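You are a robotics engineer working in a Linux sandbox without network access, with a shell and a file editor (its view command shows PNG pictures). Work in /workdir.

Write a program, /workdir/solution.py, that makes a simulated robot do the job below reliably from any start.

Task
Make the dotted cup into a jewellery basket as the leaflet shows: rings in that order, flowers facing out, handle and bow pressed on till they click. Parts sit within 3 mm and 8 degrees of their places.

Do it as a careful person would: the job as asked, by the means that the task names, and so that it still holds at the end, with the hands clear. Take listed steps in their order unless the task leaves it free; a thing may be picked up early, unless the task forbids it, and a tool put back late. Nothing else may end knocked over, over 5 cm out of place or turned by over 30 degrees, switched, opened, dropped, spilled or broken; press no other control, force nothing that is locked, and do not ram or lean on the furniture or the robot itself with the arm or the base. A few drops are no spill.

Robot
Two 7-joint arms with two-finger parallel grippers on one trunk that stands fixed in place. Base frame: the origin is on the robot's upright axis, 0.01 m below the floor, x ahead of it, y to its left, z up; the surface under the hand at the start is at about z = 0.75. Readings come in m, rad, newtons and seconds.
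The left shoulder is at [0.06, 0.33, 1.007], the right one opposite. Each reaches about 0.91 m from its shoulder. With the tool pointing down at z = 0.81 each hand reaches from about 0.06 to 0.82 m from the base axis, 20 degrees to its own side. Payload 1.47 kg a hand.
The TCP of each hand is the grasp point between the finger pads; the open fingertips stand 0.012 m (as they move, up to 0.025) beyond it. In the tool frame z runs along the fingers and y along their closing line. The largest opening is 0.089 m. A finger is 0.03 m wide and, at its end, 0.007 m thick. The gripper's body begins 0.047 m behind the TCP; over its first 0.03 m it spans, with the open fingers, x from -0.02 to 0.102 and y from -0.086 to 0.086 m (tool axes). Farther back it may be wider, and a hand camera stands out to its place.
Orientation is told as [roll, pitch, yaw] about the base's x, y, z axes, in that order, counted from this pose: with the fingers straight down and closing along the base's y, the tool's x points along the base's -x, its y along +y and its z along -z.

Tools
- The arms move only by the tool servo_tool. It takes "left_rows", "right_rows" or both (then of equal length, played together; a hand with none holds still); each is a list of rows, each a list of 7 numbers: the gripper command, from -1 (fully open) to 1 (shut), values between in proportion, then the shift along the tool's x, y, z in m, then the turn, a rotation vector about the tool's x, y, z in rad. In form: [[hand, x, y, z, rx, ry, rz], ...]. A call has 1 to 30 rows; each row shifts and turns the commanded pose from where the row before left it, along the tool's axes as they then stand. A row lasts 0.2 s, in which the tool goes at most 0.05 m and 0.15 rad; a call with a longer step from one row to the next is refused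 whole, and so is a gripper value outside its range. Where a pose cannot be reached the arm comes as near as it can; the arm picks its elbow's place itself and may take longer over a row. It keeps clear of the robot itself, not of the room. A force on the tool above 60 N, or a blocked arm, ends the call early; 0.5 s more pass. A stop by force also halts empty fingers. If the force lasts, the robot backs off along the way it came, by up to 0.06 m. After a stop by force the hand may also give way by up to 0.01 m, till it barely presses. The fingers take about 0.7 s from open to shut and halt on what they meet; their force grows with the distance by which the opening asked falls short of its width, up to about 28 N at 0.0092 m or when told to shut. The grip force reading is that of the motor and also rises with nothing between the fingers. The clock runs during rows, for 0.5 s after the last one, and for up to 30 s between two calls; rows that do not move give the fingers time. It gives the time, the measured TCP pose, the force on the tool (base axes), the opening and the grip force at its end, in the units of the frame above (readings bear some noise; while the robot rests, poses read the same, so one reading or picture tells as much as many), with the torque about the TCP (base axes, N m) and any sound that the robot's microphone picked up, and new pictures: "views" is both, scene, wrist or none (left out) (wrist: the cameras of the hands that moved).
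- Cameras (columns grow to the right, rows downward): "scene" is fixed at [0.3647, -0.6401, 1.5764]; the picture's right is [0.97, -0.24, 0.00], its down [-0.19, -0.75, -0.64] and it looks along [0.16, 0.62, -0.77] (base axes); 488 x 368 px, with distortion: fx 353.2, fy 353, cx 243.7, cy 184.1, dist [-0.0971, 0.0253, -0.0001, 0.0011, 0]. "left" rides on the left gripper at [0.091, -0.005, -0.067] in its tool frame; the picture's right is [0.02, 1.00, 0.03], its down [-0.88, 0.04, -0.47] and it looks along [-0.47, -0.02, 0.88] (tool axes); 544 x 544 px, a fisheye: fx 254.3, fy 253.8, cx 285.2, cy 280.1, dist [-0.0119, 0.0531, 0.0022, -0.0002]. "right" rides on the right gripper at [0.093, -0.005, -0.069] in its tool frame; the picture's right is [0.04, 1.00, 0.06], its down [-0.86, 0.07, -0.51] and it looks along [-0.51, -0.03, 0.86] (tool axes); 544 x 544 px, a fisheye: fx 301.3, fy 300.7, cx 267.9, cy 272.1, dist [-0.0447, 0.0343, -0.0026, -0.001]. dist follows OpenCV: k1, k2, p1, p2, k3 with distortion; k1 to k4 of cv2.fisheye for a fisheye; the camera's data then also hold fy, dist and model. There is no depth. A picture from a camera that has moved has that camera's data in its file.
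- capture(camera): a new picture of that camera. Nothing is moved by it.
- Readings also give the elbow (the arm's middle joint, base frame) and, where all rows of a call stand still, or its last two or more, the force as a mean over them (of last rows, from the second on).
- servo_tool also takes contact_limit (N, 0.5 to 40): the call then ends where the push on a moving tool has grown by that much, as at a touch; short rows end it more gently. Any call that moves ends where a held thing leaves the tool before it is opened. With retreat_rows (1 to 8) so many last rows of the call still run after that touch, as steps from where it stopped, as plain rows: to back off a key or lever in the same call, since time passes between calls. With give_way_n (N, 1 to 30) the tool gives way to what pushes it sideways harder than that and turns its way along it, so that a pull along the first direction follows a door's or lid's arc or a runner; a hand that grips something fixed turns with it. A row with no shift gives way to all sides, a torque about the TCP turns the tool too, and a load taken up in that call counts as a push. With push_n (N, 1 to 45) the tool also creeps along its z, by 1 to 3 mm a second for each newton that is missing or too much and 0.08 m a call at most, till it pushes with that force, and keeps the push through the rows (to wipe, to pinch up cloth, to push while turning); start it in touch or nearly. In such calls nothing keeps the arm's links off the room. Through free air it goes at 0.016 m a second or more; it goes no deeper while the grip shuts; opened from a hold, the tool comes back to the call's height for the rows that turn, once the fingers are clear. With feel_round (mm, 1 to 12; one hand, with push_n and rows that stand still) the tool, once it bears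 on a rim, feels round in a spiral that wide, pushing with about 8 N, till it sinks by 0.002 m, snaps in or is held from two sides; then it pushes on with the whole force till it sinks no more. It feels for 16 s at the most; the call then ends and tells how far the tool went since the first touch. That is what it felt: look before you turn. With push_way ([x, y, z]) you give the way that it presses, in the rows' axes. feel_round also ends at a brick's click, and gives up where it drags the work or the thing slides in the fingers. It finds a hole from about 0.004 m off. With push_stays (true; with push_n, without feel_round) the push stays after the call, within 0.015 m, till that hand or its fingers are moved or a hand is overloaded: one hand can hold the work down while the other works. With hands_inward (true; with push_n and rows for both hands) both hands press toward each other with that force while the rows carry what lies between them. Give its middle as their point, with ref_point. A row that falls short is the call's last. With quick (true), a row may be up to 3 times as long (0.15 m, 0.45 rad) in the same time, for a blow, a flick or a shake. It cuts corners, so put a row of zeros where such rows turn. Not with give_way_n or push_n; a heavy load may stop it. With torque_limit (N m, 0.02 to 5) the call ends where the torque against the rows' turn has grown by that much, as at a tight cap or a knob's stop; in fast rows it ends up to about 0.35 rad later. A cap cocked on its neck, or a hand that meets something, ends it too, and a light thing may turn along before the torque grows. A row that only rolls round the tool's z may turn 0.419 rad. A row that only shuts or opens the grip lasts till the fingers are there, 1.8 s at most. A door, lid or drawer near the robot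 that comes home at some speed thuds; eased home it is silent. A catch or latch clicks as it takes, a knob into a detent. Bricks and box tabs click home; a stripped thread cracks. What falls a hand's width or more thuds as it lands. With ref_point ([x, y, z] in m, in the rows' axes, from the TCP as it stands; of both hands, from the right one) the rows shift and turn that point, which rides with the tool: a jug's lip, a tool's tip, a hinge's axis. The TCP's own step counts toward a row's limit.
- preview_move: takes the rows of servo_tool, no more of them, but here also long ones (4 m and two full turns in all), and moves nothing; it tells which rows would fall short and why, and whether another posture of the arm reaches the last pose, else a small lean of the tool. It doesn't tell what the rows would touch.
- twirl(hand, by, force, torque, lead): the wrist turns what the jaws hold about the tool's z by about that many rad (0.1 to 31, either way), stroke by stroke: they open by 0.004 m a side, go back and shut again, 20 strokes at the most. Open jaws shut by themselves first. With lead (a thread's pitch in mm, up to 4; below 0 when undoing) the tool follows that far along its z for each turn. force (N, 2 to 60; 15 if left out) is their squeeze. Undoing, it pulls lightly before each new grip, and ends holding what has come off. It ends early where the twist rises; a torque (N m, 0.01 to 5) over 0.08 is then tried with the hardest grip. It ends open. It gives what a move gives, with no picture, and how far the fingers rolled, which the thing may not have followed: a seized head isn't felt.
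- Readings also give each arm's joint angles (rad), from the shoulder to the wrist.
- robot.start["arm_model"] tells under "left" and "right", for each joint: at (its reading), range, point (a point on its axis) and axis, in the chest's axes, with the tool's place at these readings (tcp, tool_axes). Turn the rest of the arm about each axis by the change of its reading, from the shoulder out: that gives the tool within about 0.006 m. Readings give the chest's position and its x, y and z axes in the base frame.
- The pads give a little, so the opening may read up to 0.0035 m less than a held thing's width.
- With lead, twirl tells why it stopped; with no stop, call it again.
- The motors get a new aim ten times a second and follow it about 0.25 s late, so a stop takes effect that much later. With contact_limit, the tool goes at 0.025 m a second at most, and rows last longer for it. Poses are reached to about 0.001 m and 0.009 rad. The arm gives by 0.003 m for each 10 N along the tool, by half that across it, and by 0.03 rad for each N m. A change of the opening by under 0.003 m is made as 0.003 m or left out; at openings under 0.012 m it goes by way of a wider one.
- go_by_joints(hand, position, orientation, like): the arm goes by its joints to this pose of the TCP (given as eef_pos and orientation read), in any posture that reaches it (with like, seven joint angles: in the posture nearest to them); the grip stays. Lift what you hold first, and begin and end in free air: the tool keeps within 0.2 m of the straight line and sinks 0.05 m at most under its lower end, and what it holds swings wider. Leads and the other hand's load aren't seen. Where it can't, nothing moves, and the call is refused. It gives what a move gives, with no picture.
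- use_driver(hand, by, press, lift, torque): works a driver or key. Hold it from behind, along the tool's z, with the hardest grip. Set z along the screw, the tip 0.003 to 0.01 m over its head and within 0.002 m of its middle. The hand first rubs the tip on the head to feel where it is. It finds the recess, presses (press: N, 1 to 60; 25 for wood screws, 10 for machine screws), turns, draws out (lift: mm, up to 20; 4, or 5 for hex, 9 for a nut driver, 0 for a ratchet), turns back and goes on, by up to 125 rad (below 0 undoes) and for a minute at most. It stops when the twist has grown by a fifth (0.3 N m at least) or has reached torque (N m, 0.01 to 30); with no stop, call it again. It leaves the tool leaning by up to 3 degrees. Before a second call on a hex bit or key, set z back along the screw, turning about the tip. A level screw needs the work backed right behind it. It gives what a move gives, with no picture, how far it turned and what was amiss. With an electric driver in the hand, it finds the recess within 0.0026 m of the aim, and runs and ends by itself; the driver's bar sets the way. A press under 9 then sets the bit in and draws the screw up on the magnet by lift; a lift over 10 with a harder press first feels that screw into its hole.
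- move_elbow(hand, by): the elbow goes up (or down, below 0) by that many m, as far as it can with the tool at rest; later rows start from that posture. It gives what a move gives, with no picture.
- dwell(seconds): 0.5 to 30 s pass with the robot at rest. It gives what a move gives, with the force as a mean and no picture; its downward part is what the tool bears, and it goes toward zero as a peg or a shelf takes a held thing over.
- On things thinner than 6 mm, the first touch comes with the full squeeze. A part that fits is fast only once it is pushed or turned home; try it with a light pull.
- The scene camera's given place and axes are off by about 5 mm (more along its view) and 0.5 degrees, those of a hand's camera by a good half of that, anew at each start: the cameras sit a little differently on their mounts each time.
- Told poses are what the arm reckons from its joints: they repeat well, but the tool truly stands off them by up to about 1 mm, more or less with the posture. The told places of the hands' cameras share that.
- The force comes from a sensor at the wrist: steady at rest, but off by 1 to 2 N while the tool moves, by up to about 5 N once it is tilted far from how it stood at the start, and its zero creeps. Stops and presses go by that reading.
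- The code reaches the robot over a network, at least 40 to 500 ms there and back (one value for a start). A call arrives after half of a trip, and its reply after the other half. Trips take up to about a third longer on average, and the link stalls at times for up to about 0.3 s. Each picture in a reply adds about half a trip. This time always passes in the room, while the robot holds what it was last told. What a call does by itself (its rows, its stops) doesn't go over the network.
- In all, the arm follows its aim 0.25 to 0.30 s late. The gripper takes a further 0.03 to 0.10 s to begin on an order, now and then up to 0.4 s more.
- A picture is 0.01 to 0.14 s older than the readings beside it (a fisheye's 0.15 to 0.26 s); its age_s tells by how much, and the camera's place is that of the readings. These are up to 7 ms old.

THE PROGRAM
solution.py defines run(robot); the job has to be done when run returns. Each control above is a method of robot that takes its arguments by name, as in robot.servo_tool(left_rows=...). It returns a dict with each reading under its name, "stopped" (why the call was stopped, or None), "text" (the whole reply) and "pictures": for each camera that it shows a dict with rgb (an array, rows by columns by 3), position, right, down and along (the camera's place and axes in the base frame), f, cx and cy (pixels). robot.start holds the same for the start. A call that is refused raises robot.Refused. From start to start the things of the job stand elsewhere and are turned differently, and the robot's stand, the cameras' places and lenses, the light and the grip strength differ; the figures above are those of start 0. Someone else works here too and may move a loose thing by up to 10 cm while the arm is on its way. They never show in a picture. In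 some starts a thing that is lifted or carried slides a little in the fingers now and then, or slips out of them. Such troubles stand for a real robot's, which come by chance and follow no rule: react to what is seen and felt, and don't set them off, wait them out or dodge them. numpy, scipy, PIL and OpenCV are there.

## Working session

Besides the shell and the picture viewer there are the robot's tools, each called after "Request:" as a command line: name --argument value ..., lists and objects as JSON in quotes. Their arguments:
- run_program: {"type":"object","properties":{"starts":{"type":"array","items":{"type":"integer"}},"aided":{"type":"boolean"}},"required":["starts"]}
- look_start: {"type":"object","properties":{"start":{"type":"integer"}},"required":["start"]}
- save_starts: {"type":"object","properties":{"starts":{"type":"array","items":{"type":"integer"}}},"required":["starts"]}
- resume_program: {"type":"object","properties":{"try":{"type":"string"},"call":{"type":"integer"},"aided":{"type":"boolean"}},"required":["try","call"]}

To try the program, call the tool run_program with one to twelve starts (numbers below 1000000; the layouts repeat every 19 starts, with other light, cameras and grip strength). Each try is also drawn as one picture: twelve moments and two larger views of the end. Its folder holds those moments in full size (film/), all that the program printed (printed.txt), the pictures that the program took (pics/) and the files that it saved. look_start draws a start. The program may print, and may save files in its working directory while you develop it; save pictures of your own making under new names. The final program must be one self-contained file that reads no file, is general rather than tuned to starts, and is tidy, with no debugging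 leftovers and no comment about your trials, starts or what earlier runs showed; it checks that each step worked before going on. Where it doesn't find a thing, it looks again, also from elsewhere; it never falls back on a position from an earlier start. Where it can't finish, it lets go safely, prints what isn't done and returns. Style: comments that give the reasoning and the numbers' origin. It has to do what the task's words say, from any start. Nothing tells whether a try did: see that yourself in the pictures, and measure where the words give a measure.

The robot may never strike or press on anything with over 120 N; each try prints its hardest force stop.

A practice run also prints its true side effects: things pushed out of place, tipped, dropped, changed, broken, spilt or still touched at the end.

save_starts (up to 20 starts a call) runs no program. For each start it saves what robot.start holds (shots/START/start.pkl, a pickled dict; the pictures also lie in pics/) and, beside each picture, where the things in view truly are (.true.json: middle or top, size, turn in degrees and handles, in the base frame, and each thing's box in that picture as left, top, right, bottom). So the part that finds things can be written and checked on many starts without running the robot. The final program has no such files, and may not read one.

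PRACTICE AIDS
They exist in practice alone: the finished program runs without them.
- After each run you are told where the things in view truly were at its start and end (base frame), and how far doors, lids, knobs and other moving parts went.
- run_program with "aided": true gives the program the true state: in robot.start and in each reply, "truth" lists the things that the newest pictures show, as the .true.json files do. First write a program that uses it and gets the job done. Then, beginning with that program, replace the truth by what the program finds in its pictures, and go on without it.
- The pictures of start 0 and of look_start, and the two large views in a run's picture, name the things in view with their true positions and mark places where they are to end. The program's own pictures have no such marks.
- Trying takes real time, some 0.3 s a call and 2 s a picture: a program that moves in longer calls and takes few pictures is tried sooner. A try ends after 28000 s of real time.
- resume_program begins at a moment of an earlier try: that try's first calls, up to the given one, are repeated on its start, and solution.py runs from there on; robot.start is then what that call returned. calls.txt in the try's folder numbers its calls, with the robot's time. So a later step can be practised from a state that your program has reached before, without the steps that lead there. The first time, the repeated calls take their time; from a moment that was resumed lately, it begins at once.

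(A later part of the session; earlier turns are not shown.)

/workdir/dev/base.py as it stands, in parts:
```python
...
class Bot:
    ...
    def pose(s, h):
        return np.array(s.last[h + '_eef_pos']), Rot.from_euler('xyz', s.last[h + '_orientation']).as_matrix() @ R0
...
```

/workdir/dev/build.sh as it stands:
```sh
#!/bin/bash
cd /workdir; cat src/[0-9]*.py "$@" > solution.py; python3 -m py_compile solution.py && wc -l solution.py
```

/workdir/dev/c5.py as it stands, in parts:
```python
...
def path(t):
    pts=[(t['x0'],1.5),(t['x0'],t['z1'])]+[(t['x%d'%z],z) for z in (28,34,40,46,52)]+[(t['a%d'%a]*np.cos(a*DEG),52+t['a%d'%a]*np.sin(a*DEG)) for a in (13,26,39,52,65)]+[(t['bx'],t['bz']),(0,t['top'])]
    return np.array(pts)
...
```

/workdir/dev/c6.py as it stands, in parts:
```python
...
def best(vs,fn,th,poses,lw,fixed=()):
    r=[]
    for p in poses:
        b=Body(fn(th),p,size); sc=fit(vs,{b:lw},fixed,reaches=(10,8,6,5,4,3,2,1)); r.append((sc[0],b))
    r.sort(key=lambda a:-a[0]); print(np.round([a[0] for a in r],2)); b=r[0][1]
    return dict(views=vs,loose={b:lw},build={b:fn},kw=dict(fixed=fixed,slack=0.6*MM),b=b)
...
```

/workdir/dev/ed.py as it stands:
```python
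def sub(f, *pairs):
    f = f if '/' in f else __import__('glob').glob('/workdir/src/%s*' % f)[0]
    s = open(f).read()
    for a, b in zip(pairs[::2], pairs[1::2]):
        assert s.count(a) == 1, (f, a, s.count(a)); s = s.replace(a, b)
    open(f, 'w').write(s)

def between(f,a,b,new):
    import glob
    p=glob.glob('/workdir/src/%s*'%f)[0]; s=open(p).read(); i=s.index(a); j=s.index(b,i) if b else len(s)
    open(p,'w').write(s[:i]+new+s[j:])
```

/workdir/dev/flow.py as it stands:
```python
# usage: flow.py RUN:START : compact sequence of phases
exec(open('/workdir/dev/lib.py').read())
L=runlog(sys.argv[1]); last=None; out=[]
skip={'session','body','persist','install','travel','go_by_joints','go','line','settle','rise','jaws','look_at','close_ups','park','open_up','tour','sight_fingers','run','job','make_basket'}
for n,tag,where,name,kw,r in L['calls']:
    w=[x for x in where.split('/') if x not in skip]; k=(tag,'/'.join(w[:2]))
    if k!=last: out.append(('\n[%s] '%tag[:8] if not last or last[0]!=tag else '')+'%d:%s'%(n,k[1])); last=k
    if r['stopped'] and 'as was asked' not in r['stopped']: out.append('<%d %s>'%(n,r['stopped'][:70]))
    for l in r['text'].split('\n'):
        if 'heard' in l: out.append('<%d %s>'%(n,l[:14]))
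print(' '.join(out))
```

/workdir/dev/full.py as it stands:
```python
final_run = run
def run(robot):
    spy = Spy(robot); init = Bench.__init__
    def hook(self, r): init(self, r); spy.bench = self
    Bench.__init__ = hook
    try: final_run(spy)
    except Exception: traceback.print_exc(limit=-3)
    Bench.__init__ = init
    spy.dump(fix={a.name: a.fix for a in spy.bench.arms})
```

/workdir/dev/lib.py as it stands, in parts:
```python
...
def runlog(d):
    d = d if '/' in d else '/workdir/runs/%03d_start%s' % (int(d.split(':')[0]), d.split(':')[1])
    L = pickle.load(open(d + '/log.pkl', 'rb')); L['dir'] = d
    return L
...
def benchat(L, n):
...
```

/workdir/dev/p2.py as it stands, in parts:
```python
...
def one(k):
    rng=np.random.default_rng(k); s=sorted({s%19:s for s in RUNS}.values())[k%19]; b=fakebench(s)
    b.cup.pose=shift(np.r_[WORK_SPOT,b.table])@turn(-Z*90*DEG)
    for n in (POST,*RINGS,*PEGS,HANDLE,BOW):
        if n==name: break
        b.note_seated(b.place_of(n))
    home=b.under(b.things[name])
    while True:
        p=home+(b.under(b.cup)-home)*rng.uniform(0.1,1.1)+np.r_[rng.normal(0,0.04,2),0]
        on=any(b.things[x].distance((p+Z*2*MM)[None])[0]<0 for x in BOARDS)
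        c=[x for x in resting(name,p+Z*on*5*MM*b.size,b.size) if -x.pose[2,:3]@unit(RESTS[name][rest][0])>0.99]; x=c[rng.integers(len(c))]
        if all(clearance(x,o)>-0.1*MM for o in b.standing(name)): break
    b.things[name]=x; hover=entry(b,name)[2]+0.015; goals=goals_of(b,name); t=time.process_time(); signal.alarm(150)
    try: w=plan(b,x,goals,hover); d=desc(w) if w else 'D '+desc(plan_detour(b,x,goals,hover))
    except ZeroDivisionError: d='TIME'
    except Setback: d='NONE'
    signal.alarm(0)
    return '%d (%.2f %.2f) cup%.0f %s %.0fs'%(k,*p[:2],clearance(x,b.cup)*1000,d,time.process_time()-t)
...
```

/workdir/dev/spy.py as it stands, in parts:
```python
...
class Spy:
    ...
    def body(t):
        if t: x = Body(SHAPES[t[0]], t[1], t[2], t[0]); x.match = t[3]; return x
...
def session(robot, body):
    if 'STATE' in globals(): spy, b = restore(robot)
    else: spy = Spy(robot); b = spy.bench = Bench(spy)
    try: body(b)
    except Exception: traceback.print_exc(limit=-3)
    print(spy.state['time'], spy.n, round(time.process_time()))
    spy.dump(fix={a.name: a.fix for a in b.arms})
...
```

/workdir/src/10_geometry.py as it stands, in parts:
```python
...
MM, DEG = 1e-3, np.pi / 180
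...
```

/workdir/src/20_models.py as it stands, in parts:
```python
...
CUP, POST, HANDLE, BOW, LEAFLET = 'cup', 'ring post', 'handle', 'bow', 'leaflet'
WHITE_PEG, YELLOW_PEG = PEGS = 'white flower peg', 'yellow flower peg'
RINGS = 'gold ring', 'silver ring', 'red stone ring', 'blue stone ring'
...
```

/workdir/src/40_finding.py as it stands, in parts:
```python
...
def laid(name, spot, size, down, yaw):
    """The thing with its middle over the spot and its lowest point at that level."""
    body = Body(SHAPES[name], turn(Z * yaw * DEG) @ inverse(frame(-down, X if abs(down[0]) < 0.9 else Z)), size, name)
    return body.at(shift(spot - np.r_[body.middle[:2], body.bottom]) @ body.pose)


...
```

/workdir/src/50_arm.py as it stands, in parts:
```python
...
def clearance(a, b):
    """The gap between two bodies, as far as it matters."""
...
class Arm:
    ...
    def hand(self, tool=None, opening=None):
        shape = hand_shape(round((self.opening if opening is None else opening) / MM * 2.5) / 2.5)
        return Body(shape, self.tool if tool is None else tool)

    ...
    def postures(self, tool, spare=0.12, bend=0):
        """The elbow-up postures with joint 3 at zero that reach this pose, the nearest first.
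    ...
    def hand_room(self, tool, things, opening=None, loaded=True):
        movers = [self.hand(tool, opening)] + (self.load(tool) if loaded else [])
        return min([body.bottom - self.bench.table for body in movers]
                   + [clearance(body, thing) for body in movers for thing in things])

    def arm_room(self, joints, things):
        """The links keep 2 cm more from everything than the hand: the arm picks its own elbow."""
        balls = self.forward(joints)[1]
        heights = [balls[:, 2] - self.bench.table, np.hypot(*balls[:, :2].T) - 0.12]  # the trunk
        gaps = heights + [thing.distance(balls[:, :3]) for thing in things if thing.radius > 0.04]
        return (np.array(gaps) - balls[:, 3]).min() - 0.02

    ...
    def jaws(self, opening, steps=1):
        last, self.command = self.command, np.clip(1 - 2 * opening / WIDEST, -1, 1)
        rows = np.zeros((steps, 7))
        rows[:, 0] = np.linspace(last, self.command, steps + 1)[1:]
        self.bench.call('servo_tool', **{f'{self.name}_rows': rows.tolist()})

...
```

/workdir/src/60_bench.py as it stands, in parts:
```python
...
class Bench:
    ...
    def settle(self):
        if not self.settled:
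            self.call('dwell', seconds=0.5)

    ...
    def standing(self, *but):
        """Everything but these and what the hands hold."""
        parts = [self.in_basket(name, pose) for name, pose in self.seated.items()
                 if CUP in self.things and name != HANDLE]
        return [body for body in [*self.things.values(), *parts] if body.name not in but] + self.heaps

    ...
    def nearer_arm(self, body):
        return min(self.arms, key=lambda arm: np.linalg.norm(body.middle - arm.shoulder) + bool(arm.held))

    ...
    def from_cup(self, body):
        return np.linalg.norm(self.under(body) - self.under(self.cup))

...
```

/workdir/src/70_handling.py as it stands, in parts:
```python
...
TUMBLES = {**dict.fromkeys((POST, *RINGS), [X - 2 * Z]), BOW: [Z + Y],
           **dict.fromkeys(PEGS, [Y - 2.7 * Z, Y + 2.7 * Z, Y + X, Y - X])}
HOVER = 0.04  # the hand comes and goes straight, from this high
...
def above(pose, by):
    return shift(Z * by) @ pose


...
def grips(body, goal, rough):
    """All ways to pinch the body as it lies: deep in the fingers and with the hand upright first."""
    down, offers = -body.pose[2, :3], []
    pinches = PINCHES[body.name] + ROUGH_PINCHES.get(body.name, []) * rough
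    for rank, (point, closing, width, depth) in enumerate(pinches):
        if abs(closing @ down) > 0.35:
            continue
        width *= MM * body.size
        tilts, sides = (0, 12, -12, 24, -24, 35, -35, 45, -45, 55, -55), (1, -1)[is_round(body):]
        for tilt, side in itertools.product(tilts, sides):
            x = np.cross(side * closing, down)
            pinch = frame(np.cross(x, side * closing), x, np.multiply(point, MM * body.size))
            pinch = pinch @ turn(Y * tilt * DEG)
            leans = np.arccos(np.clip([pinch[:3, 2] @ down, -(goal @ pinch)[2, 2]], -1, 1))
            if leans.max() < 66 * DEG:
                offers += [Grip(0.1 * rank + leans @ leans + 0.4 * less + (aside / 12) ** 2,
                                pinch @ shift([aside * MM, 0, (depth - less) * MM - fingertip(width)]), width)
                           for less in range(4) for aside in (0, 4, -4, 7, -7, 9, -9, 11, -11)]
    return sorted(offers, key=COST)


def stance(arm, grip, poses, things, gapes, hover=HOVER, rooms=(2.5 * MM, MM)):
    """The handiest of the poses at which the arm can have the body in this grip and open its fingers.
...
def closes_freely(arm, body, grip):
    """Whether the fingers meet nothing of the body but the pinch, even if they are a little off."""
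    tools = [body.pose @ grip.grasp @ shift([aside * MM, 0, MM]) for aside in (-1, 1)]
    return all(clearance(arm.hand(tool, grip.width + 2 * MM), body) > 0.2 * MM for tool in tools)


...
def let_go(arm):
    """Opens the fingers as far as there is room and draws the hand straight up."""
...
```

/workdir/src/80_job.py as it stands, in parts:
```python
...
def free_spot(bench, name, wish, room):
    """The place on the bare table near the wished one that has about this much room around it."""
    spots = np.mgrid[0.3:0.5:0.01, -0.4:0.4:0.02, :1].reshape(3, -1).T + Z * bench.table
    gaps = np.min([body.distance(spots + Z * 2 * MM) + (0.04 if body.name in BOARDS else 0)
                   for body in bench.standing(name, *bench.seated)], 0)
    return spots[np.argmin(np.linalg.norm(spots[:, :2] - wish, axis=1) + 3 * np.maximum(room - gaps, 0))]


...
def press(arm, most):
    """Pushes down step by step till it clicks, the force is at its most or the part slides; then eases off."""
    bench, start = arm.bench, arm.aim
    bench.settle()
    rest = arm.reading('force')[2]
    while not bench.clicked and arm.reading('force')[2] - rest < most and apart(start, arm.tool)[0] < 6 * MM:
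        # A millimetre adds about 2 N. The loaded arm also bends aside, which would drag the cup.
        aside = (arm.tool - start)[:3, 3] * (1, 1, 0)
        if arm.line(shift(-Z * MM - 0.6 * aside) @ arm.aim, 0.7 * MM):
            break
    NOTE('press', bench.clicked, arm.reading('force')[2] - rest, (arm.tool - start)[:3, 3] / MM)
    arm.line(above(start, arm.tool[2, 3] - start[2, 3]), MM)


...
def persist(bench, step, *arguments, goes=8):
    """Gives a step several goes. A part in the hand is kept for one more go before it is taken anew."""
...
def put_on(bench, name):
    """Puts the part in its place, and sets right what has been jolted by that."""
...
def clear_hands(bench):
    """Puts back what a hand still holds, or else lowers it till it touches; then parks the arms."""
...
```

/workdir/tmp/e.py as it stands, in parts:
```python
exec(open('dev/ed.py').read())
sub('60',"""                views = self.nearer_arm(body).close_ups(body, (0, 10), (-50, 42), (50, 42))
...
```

```bash
cd /workdir && cat > dev/slips.py <<'E'
exec(open('/workdir/dev/lib.py').read())
import re
for d in sorted(glob.glob('/workdir/runs/0[12][0-9]_start*')+glob.glob('/workdir/runs/0[3-9][0-9]_start*')):
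    if int(d.split('/')[-1][:3])<int(sys.argv[1]) or not os.path.exists(d+'/notes.txt') or '/024_' in d: continue
    ev=re.findall(r'^(\d+): SETBACK the (.*) slipped',open(d+'/notes.txt').read(),re.M)
    if not ev: continue
    L=runlog(d)
    for n,name in ev:
        cs=[c for c in L['calls'] if int(n)-1<=c[0]<=int(n)+2]; c=[c for c in cs if c[0]==int(n)][0]
        h=c[4].get('hand') or ('left' if 'left_rows' in c[4] else 'right')
        print(d.split('/')[-1],n,name[:8],'/'.join(c[2].split('/')[-5:-1]),[[round(x[5][k+'_gripper_width']*1000) for k in ('left','right')] for x in cs],h[0],np.round(c[5][h+'_eef_pos'],2))
E
python3 dev/slips.py 15
```

```text
020_start195 98 cup persist/fetch_cup/set_down/glide [[0, 89], [0, 89], [0, 89]] l [0.43 0.04 0.81]
020_start195 520 white fl install/bring/go/travel [[89, 8], [89, 0], [89, 0], [89, 0]] r [ 0.42 -0.07  0.85]
022_start196 211 ring pos install/bring/go/travel [[13, 89], [0, 89], [0, 89], [0, 89]] l [0.63 0.12 0.87]
022_start196 499 silver r install/bring/go/travel [[21, 89], [0, 89], [0, 89], [0, 89]] l [0.41 0.02 0.84]
023_start196 354 blue sto install/bring/go/travel [[21, 89], [0, 89], [0, 89], [0, 89]] l [0.55 0.14 0.84]
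023_start196 504 red ston install/bring/go/travel [[21, 89], [0, 89], [0, 89], [0, 89]] l [0.59 0.18 0.83]
023_start196 651 red ston make_basket/persist/install/insert [[20, 89], [0, 89], [0, 89], [0, 89]] l [ 0.38 -0.    0.81]
025_start210 101 cup fetch_cup/move_cup/set_down/glide [[0, 89], [0, 89], [0, 89]] l [0.37 0.   0.8 ]
026_start302 450 silver r install/bring/go/travel [[24, 89], [0, 89], [0, 89], [0, 89]] l [0.44 0.08 0.85]
026_start303 104 cup fetch_cup/move_cup/set_down/glide [[0, 89], [0, 89], [0, 89]] l [0.41 0.03 0.83]
026_start303 647 yellow f install/pick_up/take/rise [[89, 8], [89, 0], [89, 0], [89, 0]] r [ 0.42 -0.22  0.82]
026_start305 524 white fl install/bring/go/travel [[89, 8], [89, 0], [89, 0], [89, 0]] r [ 0.45 -0.12  0.85]
026_start306 349 blue sto put_on/persist/install/insert [[22, 89], [14, 89], [14, 89], [14, 89]] l [0.38 0.   0.79]
```

```bash
cd /workdir && cat > dev/d11.py <<'E'
exec(open('/workdir/dev/lib.py').read())
for r,n,name in (('26:303',671,YELLOW_PEG),('26:305',549,WHITE_PEG)):
    L=runlog(r); b=benchat(L,n+1); x=b.things[name]
    print(r,'size',b.size,'down',-x.pose[2,:3],'bottom',(x.bottom-b.table)/MM,x.middle,'from cup',b.from_cup(x),[(o.name,round(clearance(x,o)/MM)) for o in b.standing(name) if clearance(x,o)<0.029])
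    print([e for e in L['log'] if e['n']<=n][-1]['truth'][name], [e['n'] for e in L['log'] if n-14<e['n']<=n])
E
python3 dev/d11.py
```

```text
26:303 size 1.0474747333313963 down [-0.0103 -0.9998  0.0198] bottom 0.0 [ 0.4435 -0.2049  0.7547] from cup 0.2137818417727488 []
{'name': 'yellow flower peg', 'centre': [0.443, -0.205, 0.755], 'size': [0.023, 0.012, 0.033], 'yaw': -38.0, 'tilt': 90, 'foot_top_z': [0.749, 0.761]} [660, 663, 667, 671]
26:305 size 0.9465367148206327 down [-0.0055 -0.9998 -0.0181] bottom 0.0 [ 0.495  -0.1295  0.7372] from cup 0.17266957729175925 []
{'name': 'white flower peg', 'centre': [0.495, -0.13, 0.737], 'size': [0.021, 0.011, 0.03], 'yaw': 140.0, 'tilt': 90, 'foot_top_z': [0.732, 0.743]} [538, 541, 545, 549]
```

```bash
cd /workdir && cat > dev/d12.py <<'E'
exec(open('/workdir/dev/lib.py').read())
r,n,name=('26:303',671,YELLOW_PEG)
L=runlog(r); b=benchat(L,n+1); x=b.things[name]
spot = free_spot(b, name, (0.42, 0.24 * b.nearer_arm(x).side), 0.12); print(spot)
arm=b.right; things=b.standing(name)
for down in TUMBLES[name]+[Y,-Z,Z]:
    goals=[laid(name, spot + Z * 0.01*(np.count_nonzero(down)>1), x.size, down, yaw).pose for yaw in range(0, 360, 30)]
    G=grips(x,goals[0],True); c=collections.Counter(); best=[]
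    for g in G:
        a=arm.hand(x.pose@g.grasp,g.width).bottom-b.table; e=arm.hand(goals[0]@g.grasp,g.width).bottom-b.table
        best.append((min(a,e),a,e,g.width))
        if a<=0: c['table']+=1; continue
        if not closes_freely(arm,x,g): c['closes']+=1; continue
        if not stance(arm,g,[x.pose],things,(10*MM,6*MM,3.5*MM)): c['start']+=1; continue
        if not stance(arm,g,goals,things,(4*MM,)): c['end']+=1; continue
        c['ok']+=1
    print(down,len(G),dict(c),np.round(np.array(max(best))/MM,1) if best else '')
E
timeout 500 python3 dev/d12.py
```

```text
[ 0.42   -0.24    0.7485]
[ 0.   1.  -2.7] 288 {'table': 269, 'start': 1, 'end': 11, 'closes': 7} [-7.3 -5.3 -7.3  8.1]
[0.  1.  2.7] 576 {'table': 530, 'start': 3, 'end': 24, 'closes': 19} [ 0.3  0.3  2.7 23.3]
[1. 1. 0.] 0 {} 
[-1.  1.  0.] 0 {} 
[0. 1. 0.] 0 {} 
[-0. -0. -1.] 864 {'table': 750, 'end': 51, 'start': 7, 'closes': 55, 'ok': 1} [1.6 1.6 7.  8.1]
[0. 0. 1.] 1152 {'table': 944, 'end': 73, 'start': 11, 'ok': 15, 'closes': 109} [ 3.9  3.9  4.4 23.3]
```

```bash
cd /workdir && python3 - <<'E'
exec(open('dev/ed.py').read())
sub('70',"[Y - 2.7 * Z, Y + 2.7 * Z, Y + X, Y - X])}","[Y - 2.7 * Z, Y + 2.7 * Z, Y + X, Y - X, Y + 5 * Z, Z])}")
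s=open('dev/p2.py').read().replace("except Setback:","except (Setback,AttributeError):")
open('dev/p2.py','w').write(s)
s=open('dev/d12.py').read().replace("for down in TUMBLES[name]+[Y,-Z,Z]:","for down in [Y+2.7*Z,Y+4*Z,Y+5*Z]:").replace("c['end']+=1; continue","c['end']+=1; e>MM and print('  end',round(g.width/MM),round(e/MM,1),[[round(arm.arm_room(q,things)/MM) for q in arm.postures(above(p@g.grasp,HOVER),0.18,1)] for p in goals]); continue").replace("c['ok']+=1","c['ok']+=1; print('  ok',round(g.width/MM),round(a/MM,1),round(e/MM,1),round(g.cost,1))")
open('dev/d12.py','w').write(s)
E
timeout 500 python3 dev/d12.py
```

```text
[ 0.42   -0.24    0.7485]
[0.  1.  2.7] 576 {'table': 530, 'start': 3, 'end': 24, 'closes': 19} [ 0.3  0.3  2.7 23.3]
[0. 1. 4.] 576 {'table': 530, 'start': 3, 'end': 24, 'closes': 19} [1.5 1.5 6.8 8.5]
  ok 23 1.7 5.9 2.4
  ok 23 2.2 2.0 2.5
  ok 23 2.8 4.0 2.6
  ok 23 1.1 4.2 2.7
  ok 23 2.5 6.3 2.8
  ok 23 2.7 2.7 2.9
  ok 23 4.0 2.2 2.9
  ok 23 1.6 9.4 3.0
  ok 23 3.6 4.5 3.0
  ok 23 1.7 4.9 3.1
  ok 23 4.4 1.3 3.2
  ok 23 3.3 6.7 3.2
  ok 23 3.3 3.4 3.3
  ok 23 4.8 2.6 3.3
  ok 23 2.4 9.8 3.4
  ok 23 4.5 4.9 3.4
  ok 23 2.2 5.6 3.5
  ok 23 4.9 2.0 3.6
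  ok 23 4.1 7.1 3.6
  ok 23 3.9 4.1 3.7
  ok 23 5.6 3.1 3.7
  ok 23 5.3 5.3 3.8
  ok 23 5.5 2.7 4.0
  ok 23 6.4 3.5 4.1
[0. 1. 5.] 864 {'table': 750, 'start': 7, 'end': 28, 'ok': 24, 'closes': 55} [ 5.3  5.3  5.3 23.3]
```

```bash
cd /workdir && python3 - <<'E'
exec(open('dev/ed.py').read())
sub('70',"[Y - 2.7 * Z, Y + 2.7 * Z, Y + X, Y - X, Y + 5 * Z, Z])}","[Y - 2.7 * Z, Y + 2.7 * Z, Y + X, Y - X, Y + 4 * Z, Z])}",
 "if leans.max() < 66 * DEG:","if leans.max() < (72 if rough else 66) * DEG:")
sub('80',"""    bench.settle()
    for arm in sorted(bench.arms, key=lambda arm: bool(arm.held)):
        if arm.held and arm.held.name in bench.seated:
            let_go(arm)
        if arm.hand_room(arm.tool, [body for body in bench.standing() if body.match or body.name not in bench.things]) < 0.015:
""","""    bench.settle()
    lost = [name for name, body in bench.things.items() if not body.match]
    for arm in sorted(bench.arms, key=lambda arm: bool(arm.held)):
        if arm.held and arm.held.name in bench.seated:
            let_go(arm)
        if not arm.held and arm.command == 1 and arm.opening > 2 * MM:
            arm.jaws(arm.opening + 6 * MM)  # fingers that lose a ring over the post close on the post
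        if arm.hand_room(arm.tool, bench.standing(*lost)) < 0.015:
""")
E
timeout 560 python3 dev/p2.py yellow 2 16
```

```text
0 (0.43 -0.04) cup10 D r 0.5 21 -0,-10,-0 9s | 1 (0.50 -0.13) cup30 D r 2.6 22 -0,2,10 1s | 2 (0.49 -0.13) cup30 D r 1.6 24 -0,-0,10 5s | 3 (0.54 -0.10) cup30 D r 2.8 21 -0,2,10 1s | 4 (0.36 0.07) cup21 D l 2.8 21 -0,2,10 1s | 5 (0.68 -0.08) cup30 D r 2.8 21 -0,2,10 1s | 6 (0.55 -0.18) cup30 D r 0.4 21 -0,-10,-0 11s | 7 (0.47 -0.05) cup30 D r 2.6 22 -0,2,10 1s | 8 (0.46 -0.26) cup30 D r 2.8 21 -0,2,10 1s | 9 (0.40 -0.08) cup25 D r 2.8 22 -0,2,10 1s | 10 (0.33 -0.02) cup8 NONE 30s | 11 (0.67 -0.21) cup30 D r 0.4 21 -0,-10,-0 9s | 12 (0.68 -0.24) cup30 D r 2.6 23 -0,2,10 1s | 13 (0.27 0.03) cup30 D l 2.8 22 -0,2,10 1s | 14 (0.36 -0.09) cup30 D r 2.6 24 -0,2,10 1s | 15 (0.47 -0.11) cup30 D r 2.6 23 -0,2,10 1s
```

```bash
cd /workdir && cat dev/resume.py dev/r1.py dev/drop.py
```

```text
# usage: resume.py RUN:START n extra.py
exec(open('/workdir/dev/lib.py').read())
import base64
L=runlog(sys.argv[1]); n=int(sys.argv[2]); b=benchat(L,n)
state=[c for c in L['calls'] if c[0]<=n][-1][5]
open('/workdir/tmp/state.py','w').write('STATE = %r\n'%base64.b64encode(pickle.dumps((n,freeze(b),state))))
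print(list(b.things), list(b.seated), [a.held and a.held.name for a in b.arms])
os.system('/workdir/dev/build.sh dev/spy.py tmp/state.py '+sys.argv[3])
def run(robot):
    def body(b):
        b.cup.shape = CUP_WITH_HANDLE; b.right.held.shape = ALOFT[BOW]
        try: insert(b.right); confirm(b, BOW)
        finally: print('\n'.join(n for n in NOTES if 'review' not in n))
    session(robot, body)
spied_run = run
def run(robot):
    global bring
    rng = np.random.default_rng(int(abs(robot.start['pictures']['left']['cx']) * 1000)); todo = set(DROP); plain = bring
    def bring(arm, pose, hover):
        if arm.held.name in todo:
            todo.discard(arm.held.name); a, b = arm.aim, above(pose @ arm.grasp, hover)
            for _ in range(20):
                u = rng.uniform(*SHARE); t = shift((b - a)[:3, 3] * u + Z * 0.02) @ a @ turn(rotvec(inverse(a) @ b) * u)
                try: arm.go(t); break
                except Setback as e:
                    if not arm.held: raise
            NOTE('DROP', arm.held.name, arm.load()[0].middle)
            arm.jaws(arm.opening + 0.012, 2); arm.bench.settle(); arm.jaws(0)
        plain(arm, pose, hover)
    try: spied_run(robot)
    finally: bring = plain
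```

```bash
cd /workdir && cat > dev/rest.py <<'E'
def run(robot):
    def body(b):
        persist(b, draw_back, False)
        left = [n for n in (POST, RINGS[0], RINGS[3], RINGS[2], RINGS[1], *PEGS, HANDLE, BOW) if n not in b.seated]
        try:
            for name in left[:1]: put_on(b, name)
        finally: clear_hands(b)
    session(robot, body)
E
python3 dev/resume.py 26:306 349 dev/rest.py
```

```text
2146 solution.py
['leaflet', 'ring board', 'trim board', 'handle', 'silver ring', 'red stone ring', 'bow', 'yellow flower peg', 'white flower peg', 'cup', 'blue stone ring'] ['ring post', 'gold ring'] [None, None]
```

Request:
resume_program --try "026_start306" --call 349 --aided true

```text
start 306: the program ran to its end; ended at 581 s after 22 calls; force stops 0; side effects: none; picture: runs/027_start306/film.png
truly, at the start (base frame, m): basket body middle [0.689, -0.093, 0.758], turned -87.0 degrees; ring post middle [0.755, 0.164, 0.762], turned 15.0 degrees; wide gold ring middle [0.703, 0.149, 0.749], turned -80.0 degrees; blue stone ring middle [0.634, 0.157, 0.749], turned -80.0 degrees; red stone ring middle [0.695, 0.079, 0.749], turned 132.0 degrees; wide silver ring middle [0.625, 0.088, 0.749], turned 138.0 degrees; white flower peg middle [0.512, -0.332, 0.743], turned 125.0 degrees; yellow flower peg middle [0.599, -0.365, 0.743], turned -126.0 degrees; arched handle middle [0.664, -0.266, 0.786], turned -112.0 degrees; white bow middle [0.671, -0.338, 0.743], turned 166.0 degrees; trim board middle [0.624, -0.293, 0.746], turned -112.0 degrees; ring board middle [0.713, 0.148, 0.742], turned -97.0 degrees
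truly, at the end (base frame, m): basket body middle [0.38, 0.0, 0.758], turned -88.0 degrees; ring post middle [0.379, 0.0, 0.762], turned 91.0 degrees; wide gold ring middle [0.377, 0.0, 0.745], turned -106.0 degrees; blue stone ring middle [0.38, 0.0, 0.751], turned -85.0 degrees; red stone ring middle [0.695, 0.079, 0.749], turned 132.0 degrees; wide silver ring middle [0.625, 0.088, 0.749], turned 138.0 degrees; white flower peg middle [0.512, -0.332, 0.743], turned 125.0 degrees; yellow flower peg middle [0.599, -0.365, 0.743], turned -126.0 degrees; arched handle middle [0.664, -0.266, 0.786], turned -112.0 degrees; white bow middle [0.671, -0.338, 0.743], turned 166.0 degrees; trim board middle [0.624, -0.293, 0.746], turned -112.0 degrees
580.9 371 2
```

```bash
cd /workdir && python3 dev/resume.py 26:303 647 dev/rest.py
```

```text
2146 solution.py
['leaflet', 'ring board', 'trim board', 'handle', 'bow', 'cup', 'yellow flower peg'] ['ring post', 'gold ring', 'blue stone ring', 'red stone ring', 'silver ring', 'white flower peg'] [None, None]
```

Request:
resume_program --try "026_start303" --call 647 --aided true

```text
start 303: the program ran to its end; ended at 1286 s after 128 calls; force stops 0; side effects: none; picture: runs/028_start303/film.png
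truly, at the start (base frame, m): basket body middle [0.634, 0.096, 0.775], turned -98.0 degrees; ring post middle [0.527, 0.409, 0.779], turned -140.0 degrees; wide gold ring middle [0.539, 0.336, 0.765], turned -52.0 degrees; blue stone ring middle [0.635, 0.295, 0.765], turned 143.0 degrees; red stone ring middle [0.607, 0.363, 0.765], turned 167.0 degrees; wide silver ring middle [0.567, 0.268, 0.765], turned -173.0 degrees; white flower peg middle [0.557, -0.104, 0.76], turned -52.0 degrees; yellow flower peg middle [0.658, -0.276, 0.76], turned 67.0 degrees; arched handle middle [0.696, -0.118, 0.804], turned -94.0 degrees; white bow middle [0.787, -0.117, 0.76], turned -91.0 degrees; trim board middle [0.659, -0.157, 0.763], turned -94.0 degrees; ring board middle [0.617, 0.367, 0.758], turned -68.0 degrees
truly, at the end (base frame, m): basket body middle [0.382, -0.001, 0.775], turned -88.0 degrees; ring post middle [0.381, -0.001, 0.779], turned 153.0 degrees; wide silver ring middle [0.381, -0.001, 0.78], turned 116.0 degrees; white flower peg middle [0.34, -0.001, 0.802], turned -90.0 degrees; yellow flower peg middle [0.424, 0.0, 0.802], turned 91.0 degrees; arched handle middle [0.696, -0.118, 0.804], turned -94.0 degrees; white bow middle [0.787, -0.117, 0.76], turned -91.0 degrees; ring board middle [0.617, 0.367, 0.758], turned -68.0 degrees
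1286.2 775 26
```

```bash
cd /workdir && python3 dev/flow.py 28:303 | head -c 900; grep -v review runs/028_start303/notes.txt; dev/build.sh dev/spy.py dev/full.py; cat dev/chk.py; df -h . | tail -1
```

```text
[] 650:draw_back 
[yellow f] 654:put_on/pick_up 751:put_on/bring 754:put_on/watch 756:put_on/align 764:put_on/insert 768:put_on 772:clear_hands/draw_back
662: locate yellow flower peg 0.49 [ 0.44 -0.2   0.76]
673: inspect yellow flower peg 0.61 [ 0.44 -0.2   0.75]
680: take yellow flower peg 0.64 [-0.13 -0.66 -0.07]
684: take yellow flower peg 0.58 [-0.62 -1.36 -0.14]
691: load yellow flower peg 0.63 [-0.24  0.22  0.78] 0.0
696: load yellow flower peg 0.49 [-0.15  0.23 -1.77] 0.0
714: inspect yellow flower peg 0.13 [ 0.43 -0.25  0.75]
724: locate yellow flower peg 0.68 [ 0.43 -0.26  0.75]
734: inspect yellow flower peg 0.71 [ 0.43 -0.26  0.75]
739: take yellow flower peg 0.8 [-0.45 -0.03 -0.03]
743: take yellow flower peg 0.76 [-0.63 -0.13 -0.08]
750: load yellow flower peg 0.76 [0.24 0.81 0.25] 0.0
758: load yellow flower peg 0.73 [ 0.38 -0.04 -0.41] 0.0
758: align yellow flower peg [  2.83   0.12 -15.25] 0.08
762: load yellow flower peg 0.72 [-0.76  0.01  0.01] 0.0
762: align yellow flower peg [-0.47  0.31 -0.25] 0.04
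764: insert yellow flower peg 0.0 False
771: sits yellow flower peg 0.7 [ 0.44 -0.37 -0.2 ]
2146 solution.py
# usage: chk.py RUN : end state relative to the cup (aided runs), mm and degrees off the seats
exec(open('/workdir/dev/lib.py').read())
for d in sorted(glob.glob('/workdir/runs/%03d_start*'%int(sys.argv[1]))):
    L=runlog(d); size=L['beliefs'][-1][3]['size']; last={}
    for e in L['log']:
        T=e['truth']; c=T.get('basket body')
        if not c: continue
        C=shift(np.r_[c['centre'][:2],c['foot_top_z'][0]])@turn(Z*c['yaw']*DEG)
        for n,m in TRUE.items():
            t=T.get(m)
            if t and n!=CUP and (n not in last or last[n][0] is not t):
                p=carry(inverse(C),t['centre'])/MM
                if n in PEGS: p[1]-=np.sign(p[1])*40.5*size
                last[n]=(t,'%s %.1f'%(n[:4],np.hypot(*p[:2]))+(' %+.0f/%d'%(wrap((t['yaw']-c['yaw'])*DEG,np.pi)/DEG,t['tilt']) if n in (*PEGS,BOW,HANDLE) else ''))
    print(d.split('start')[1],' '.join(last[n][1] for n in (POST,*RINGS,*PEGS,HANDLE,BOW)))
/dev/vda        252G  5.9G   76G   8% /
```

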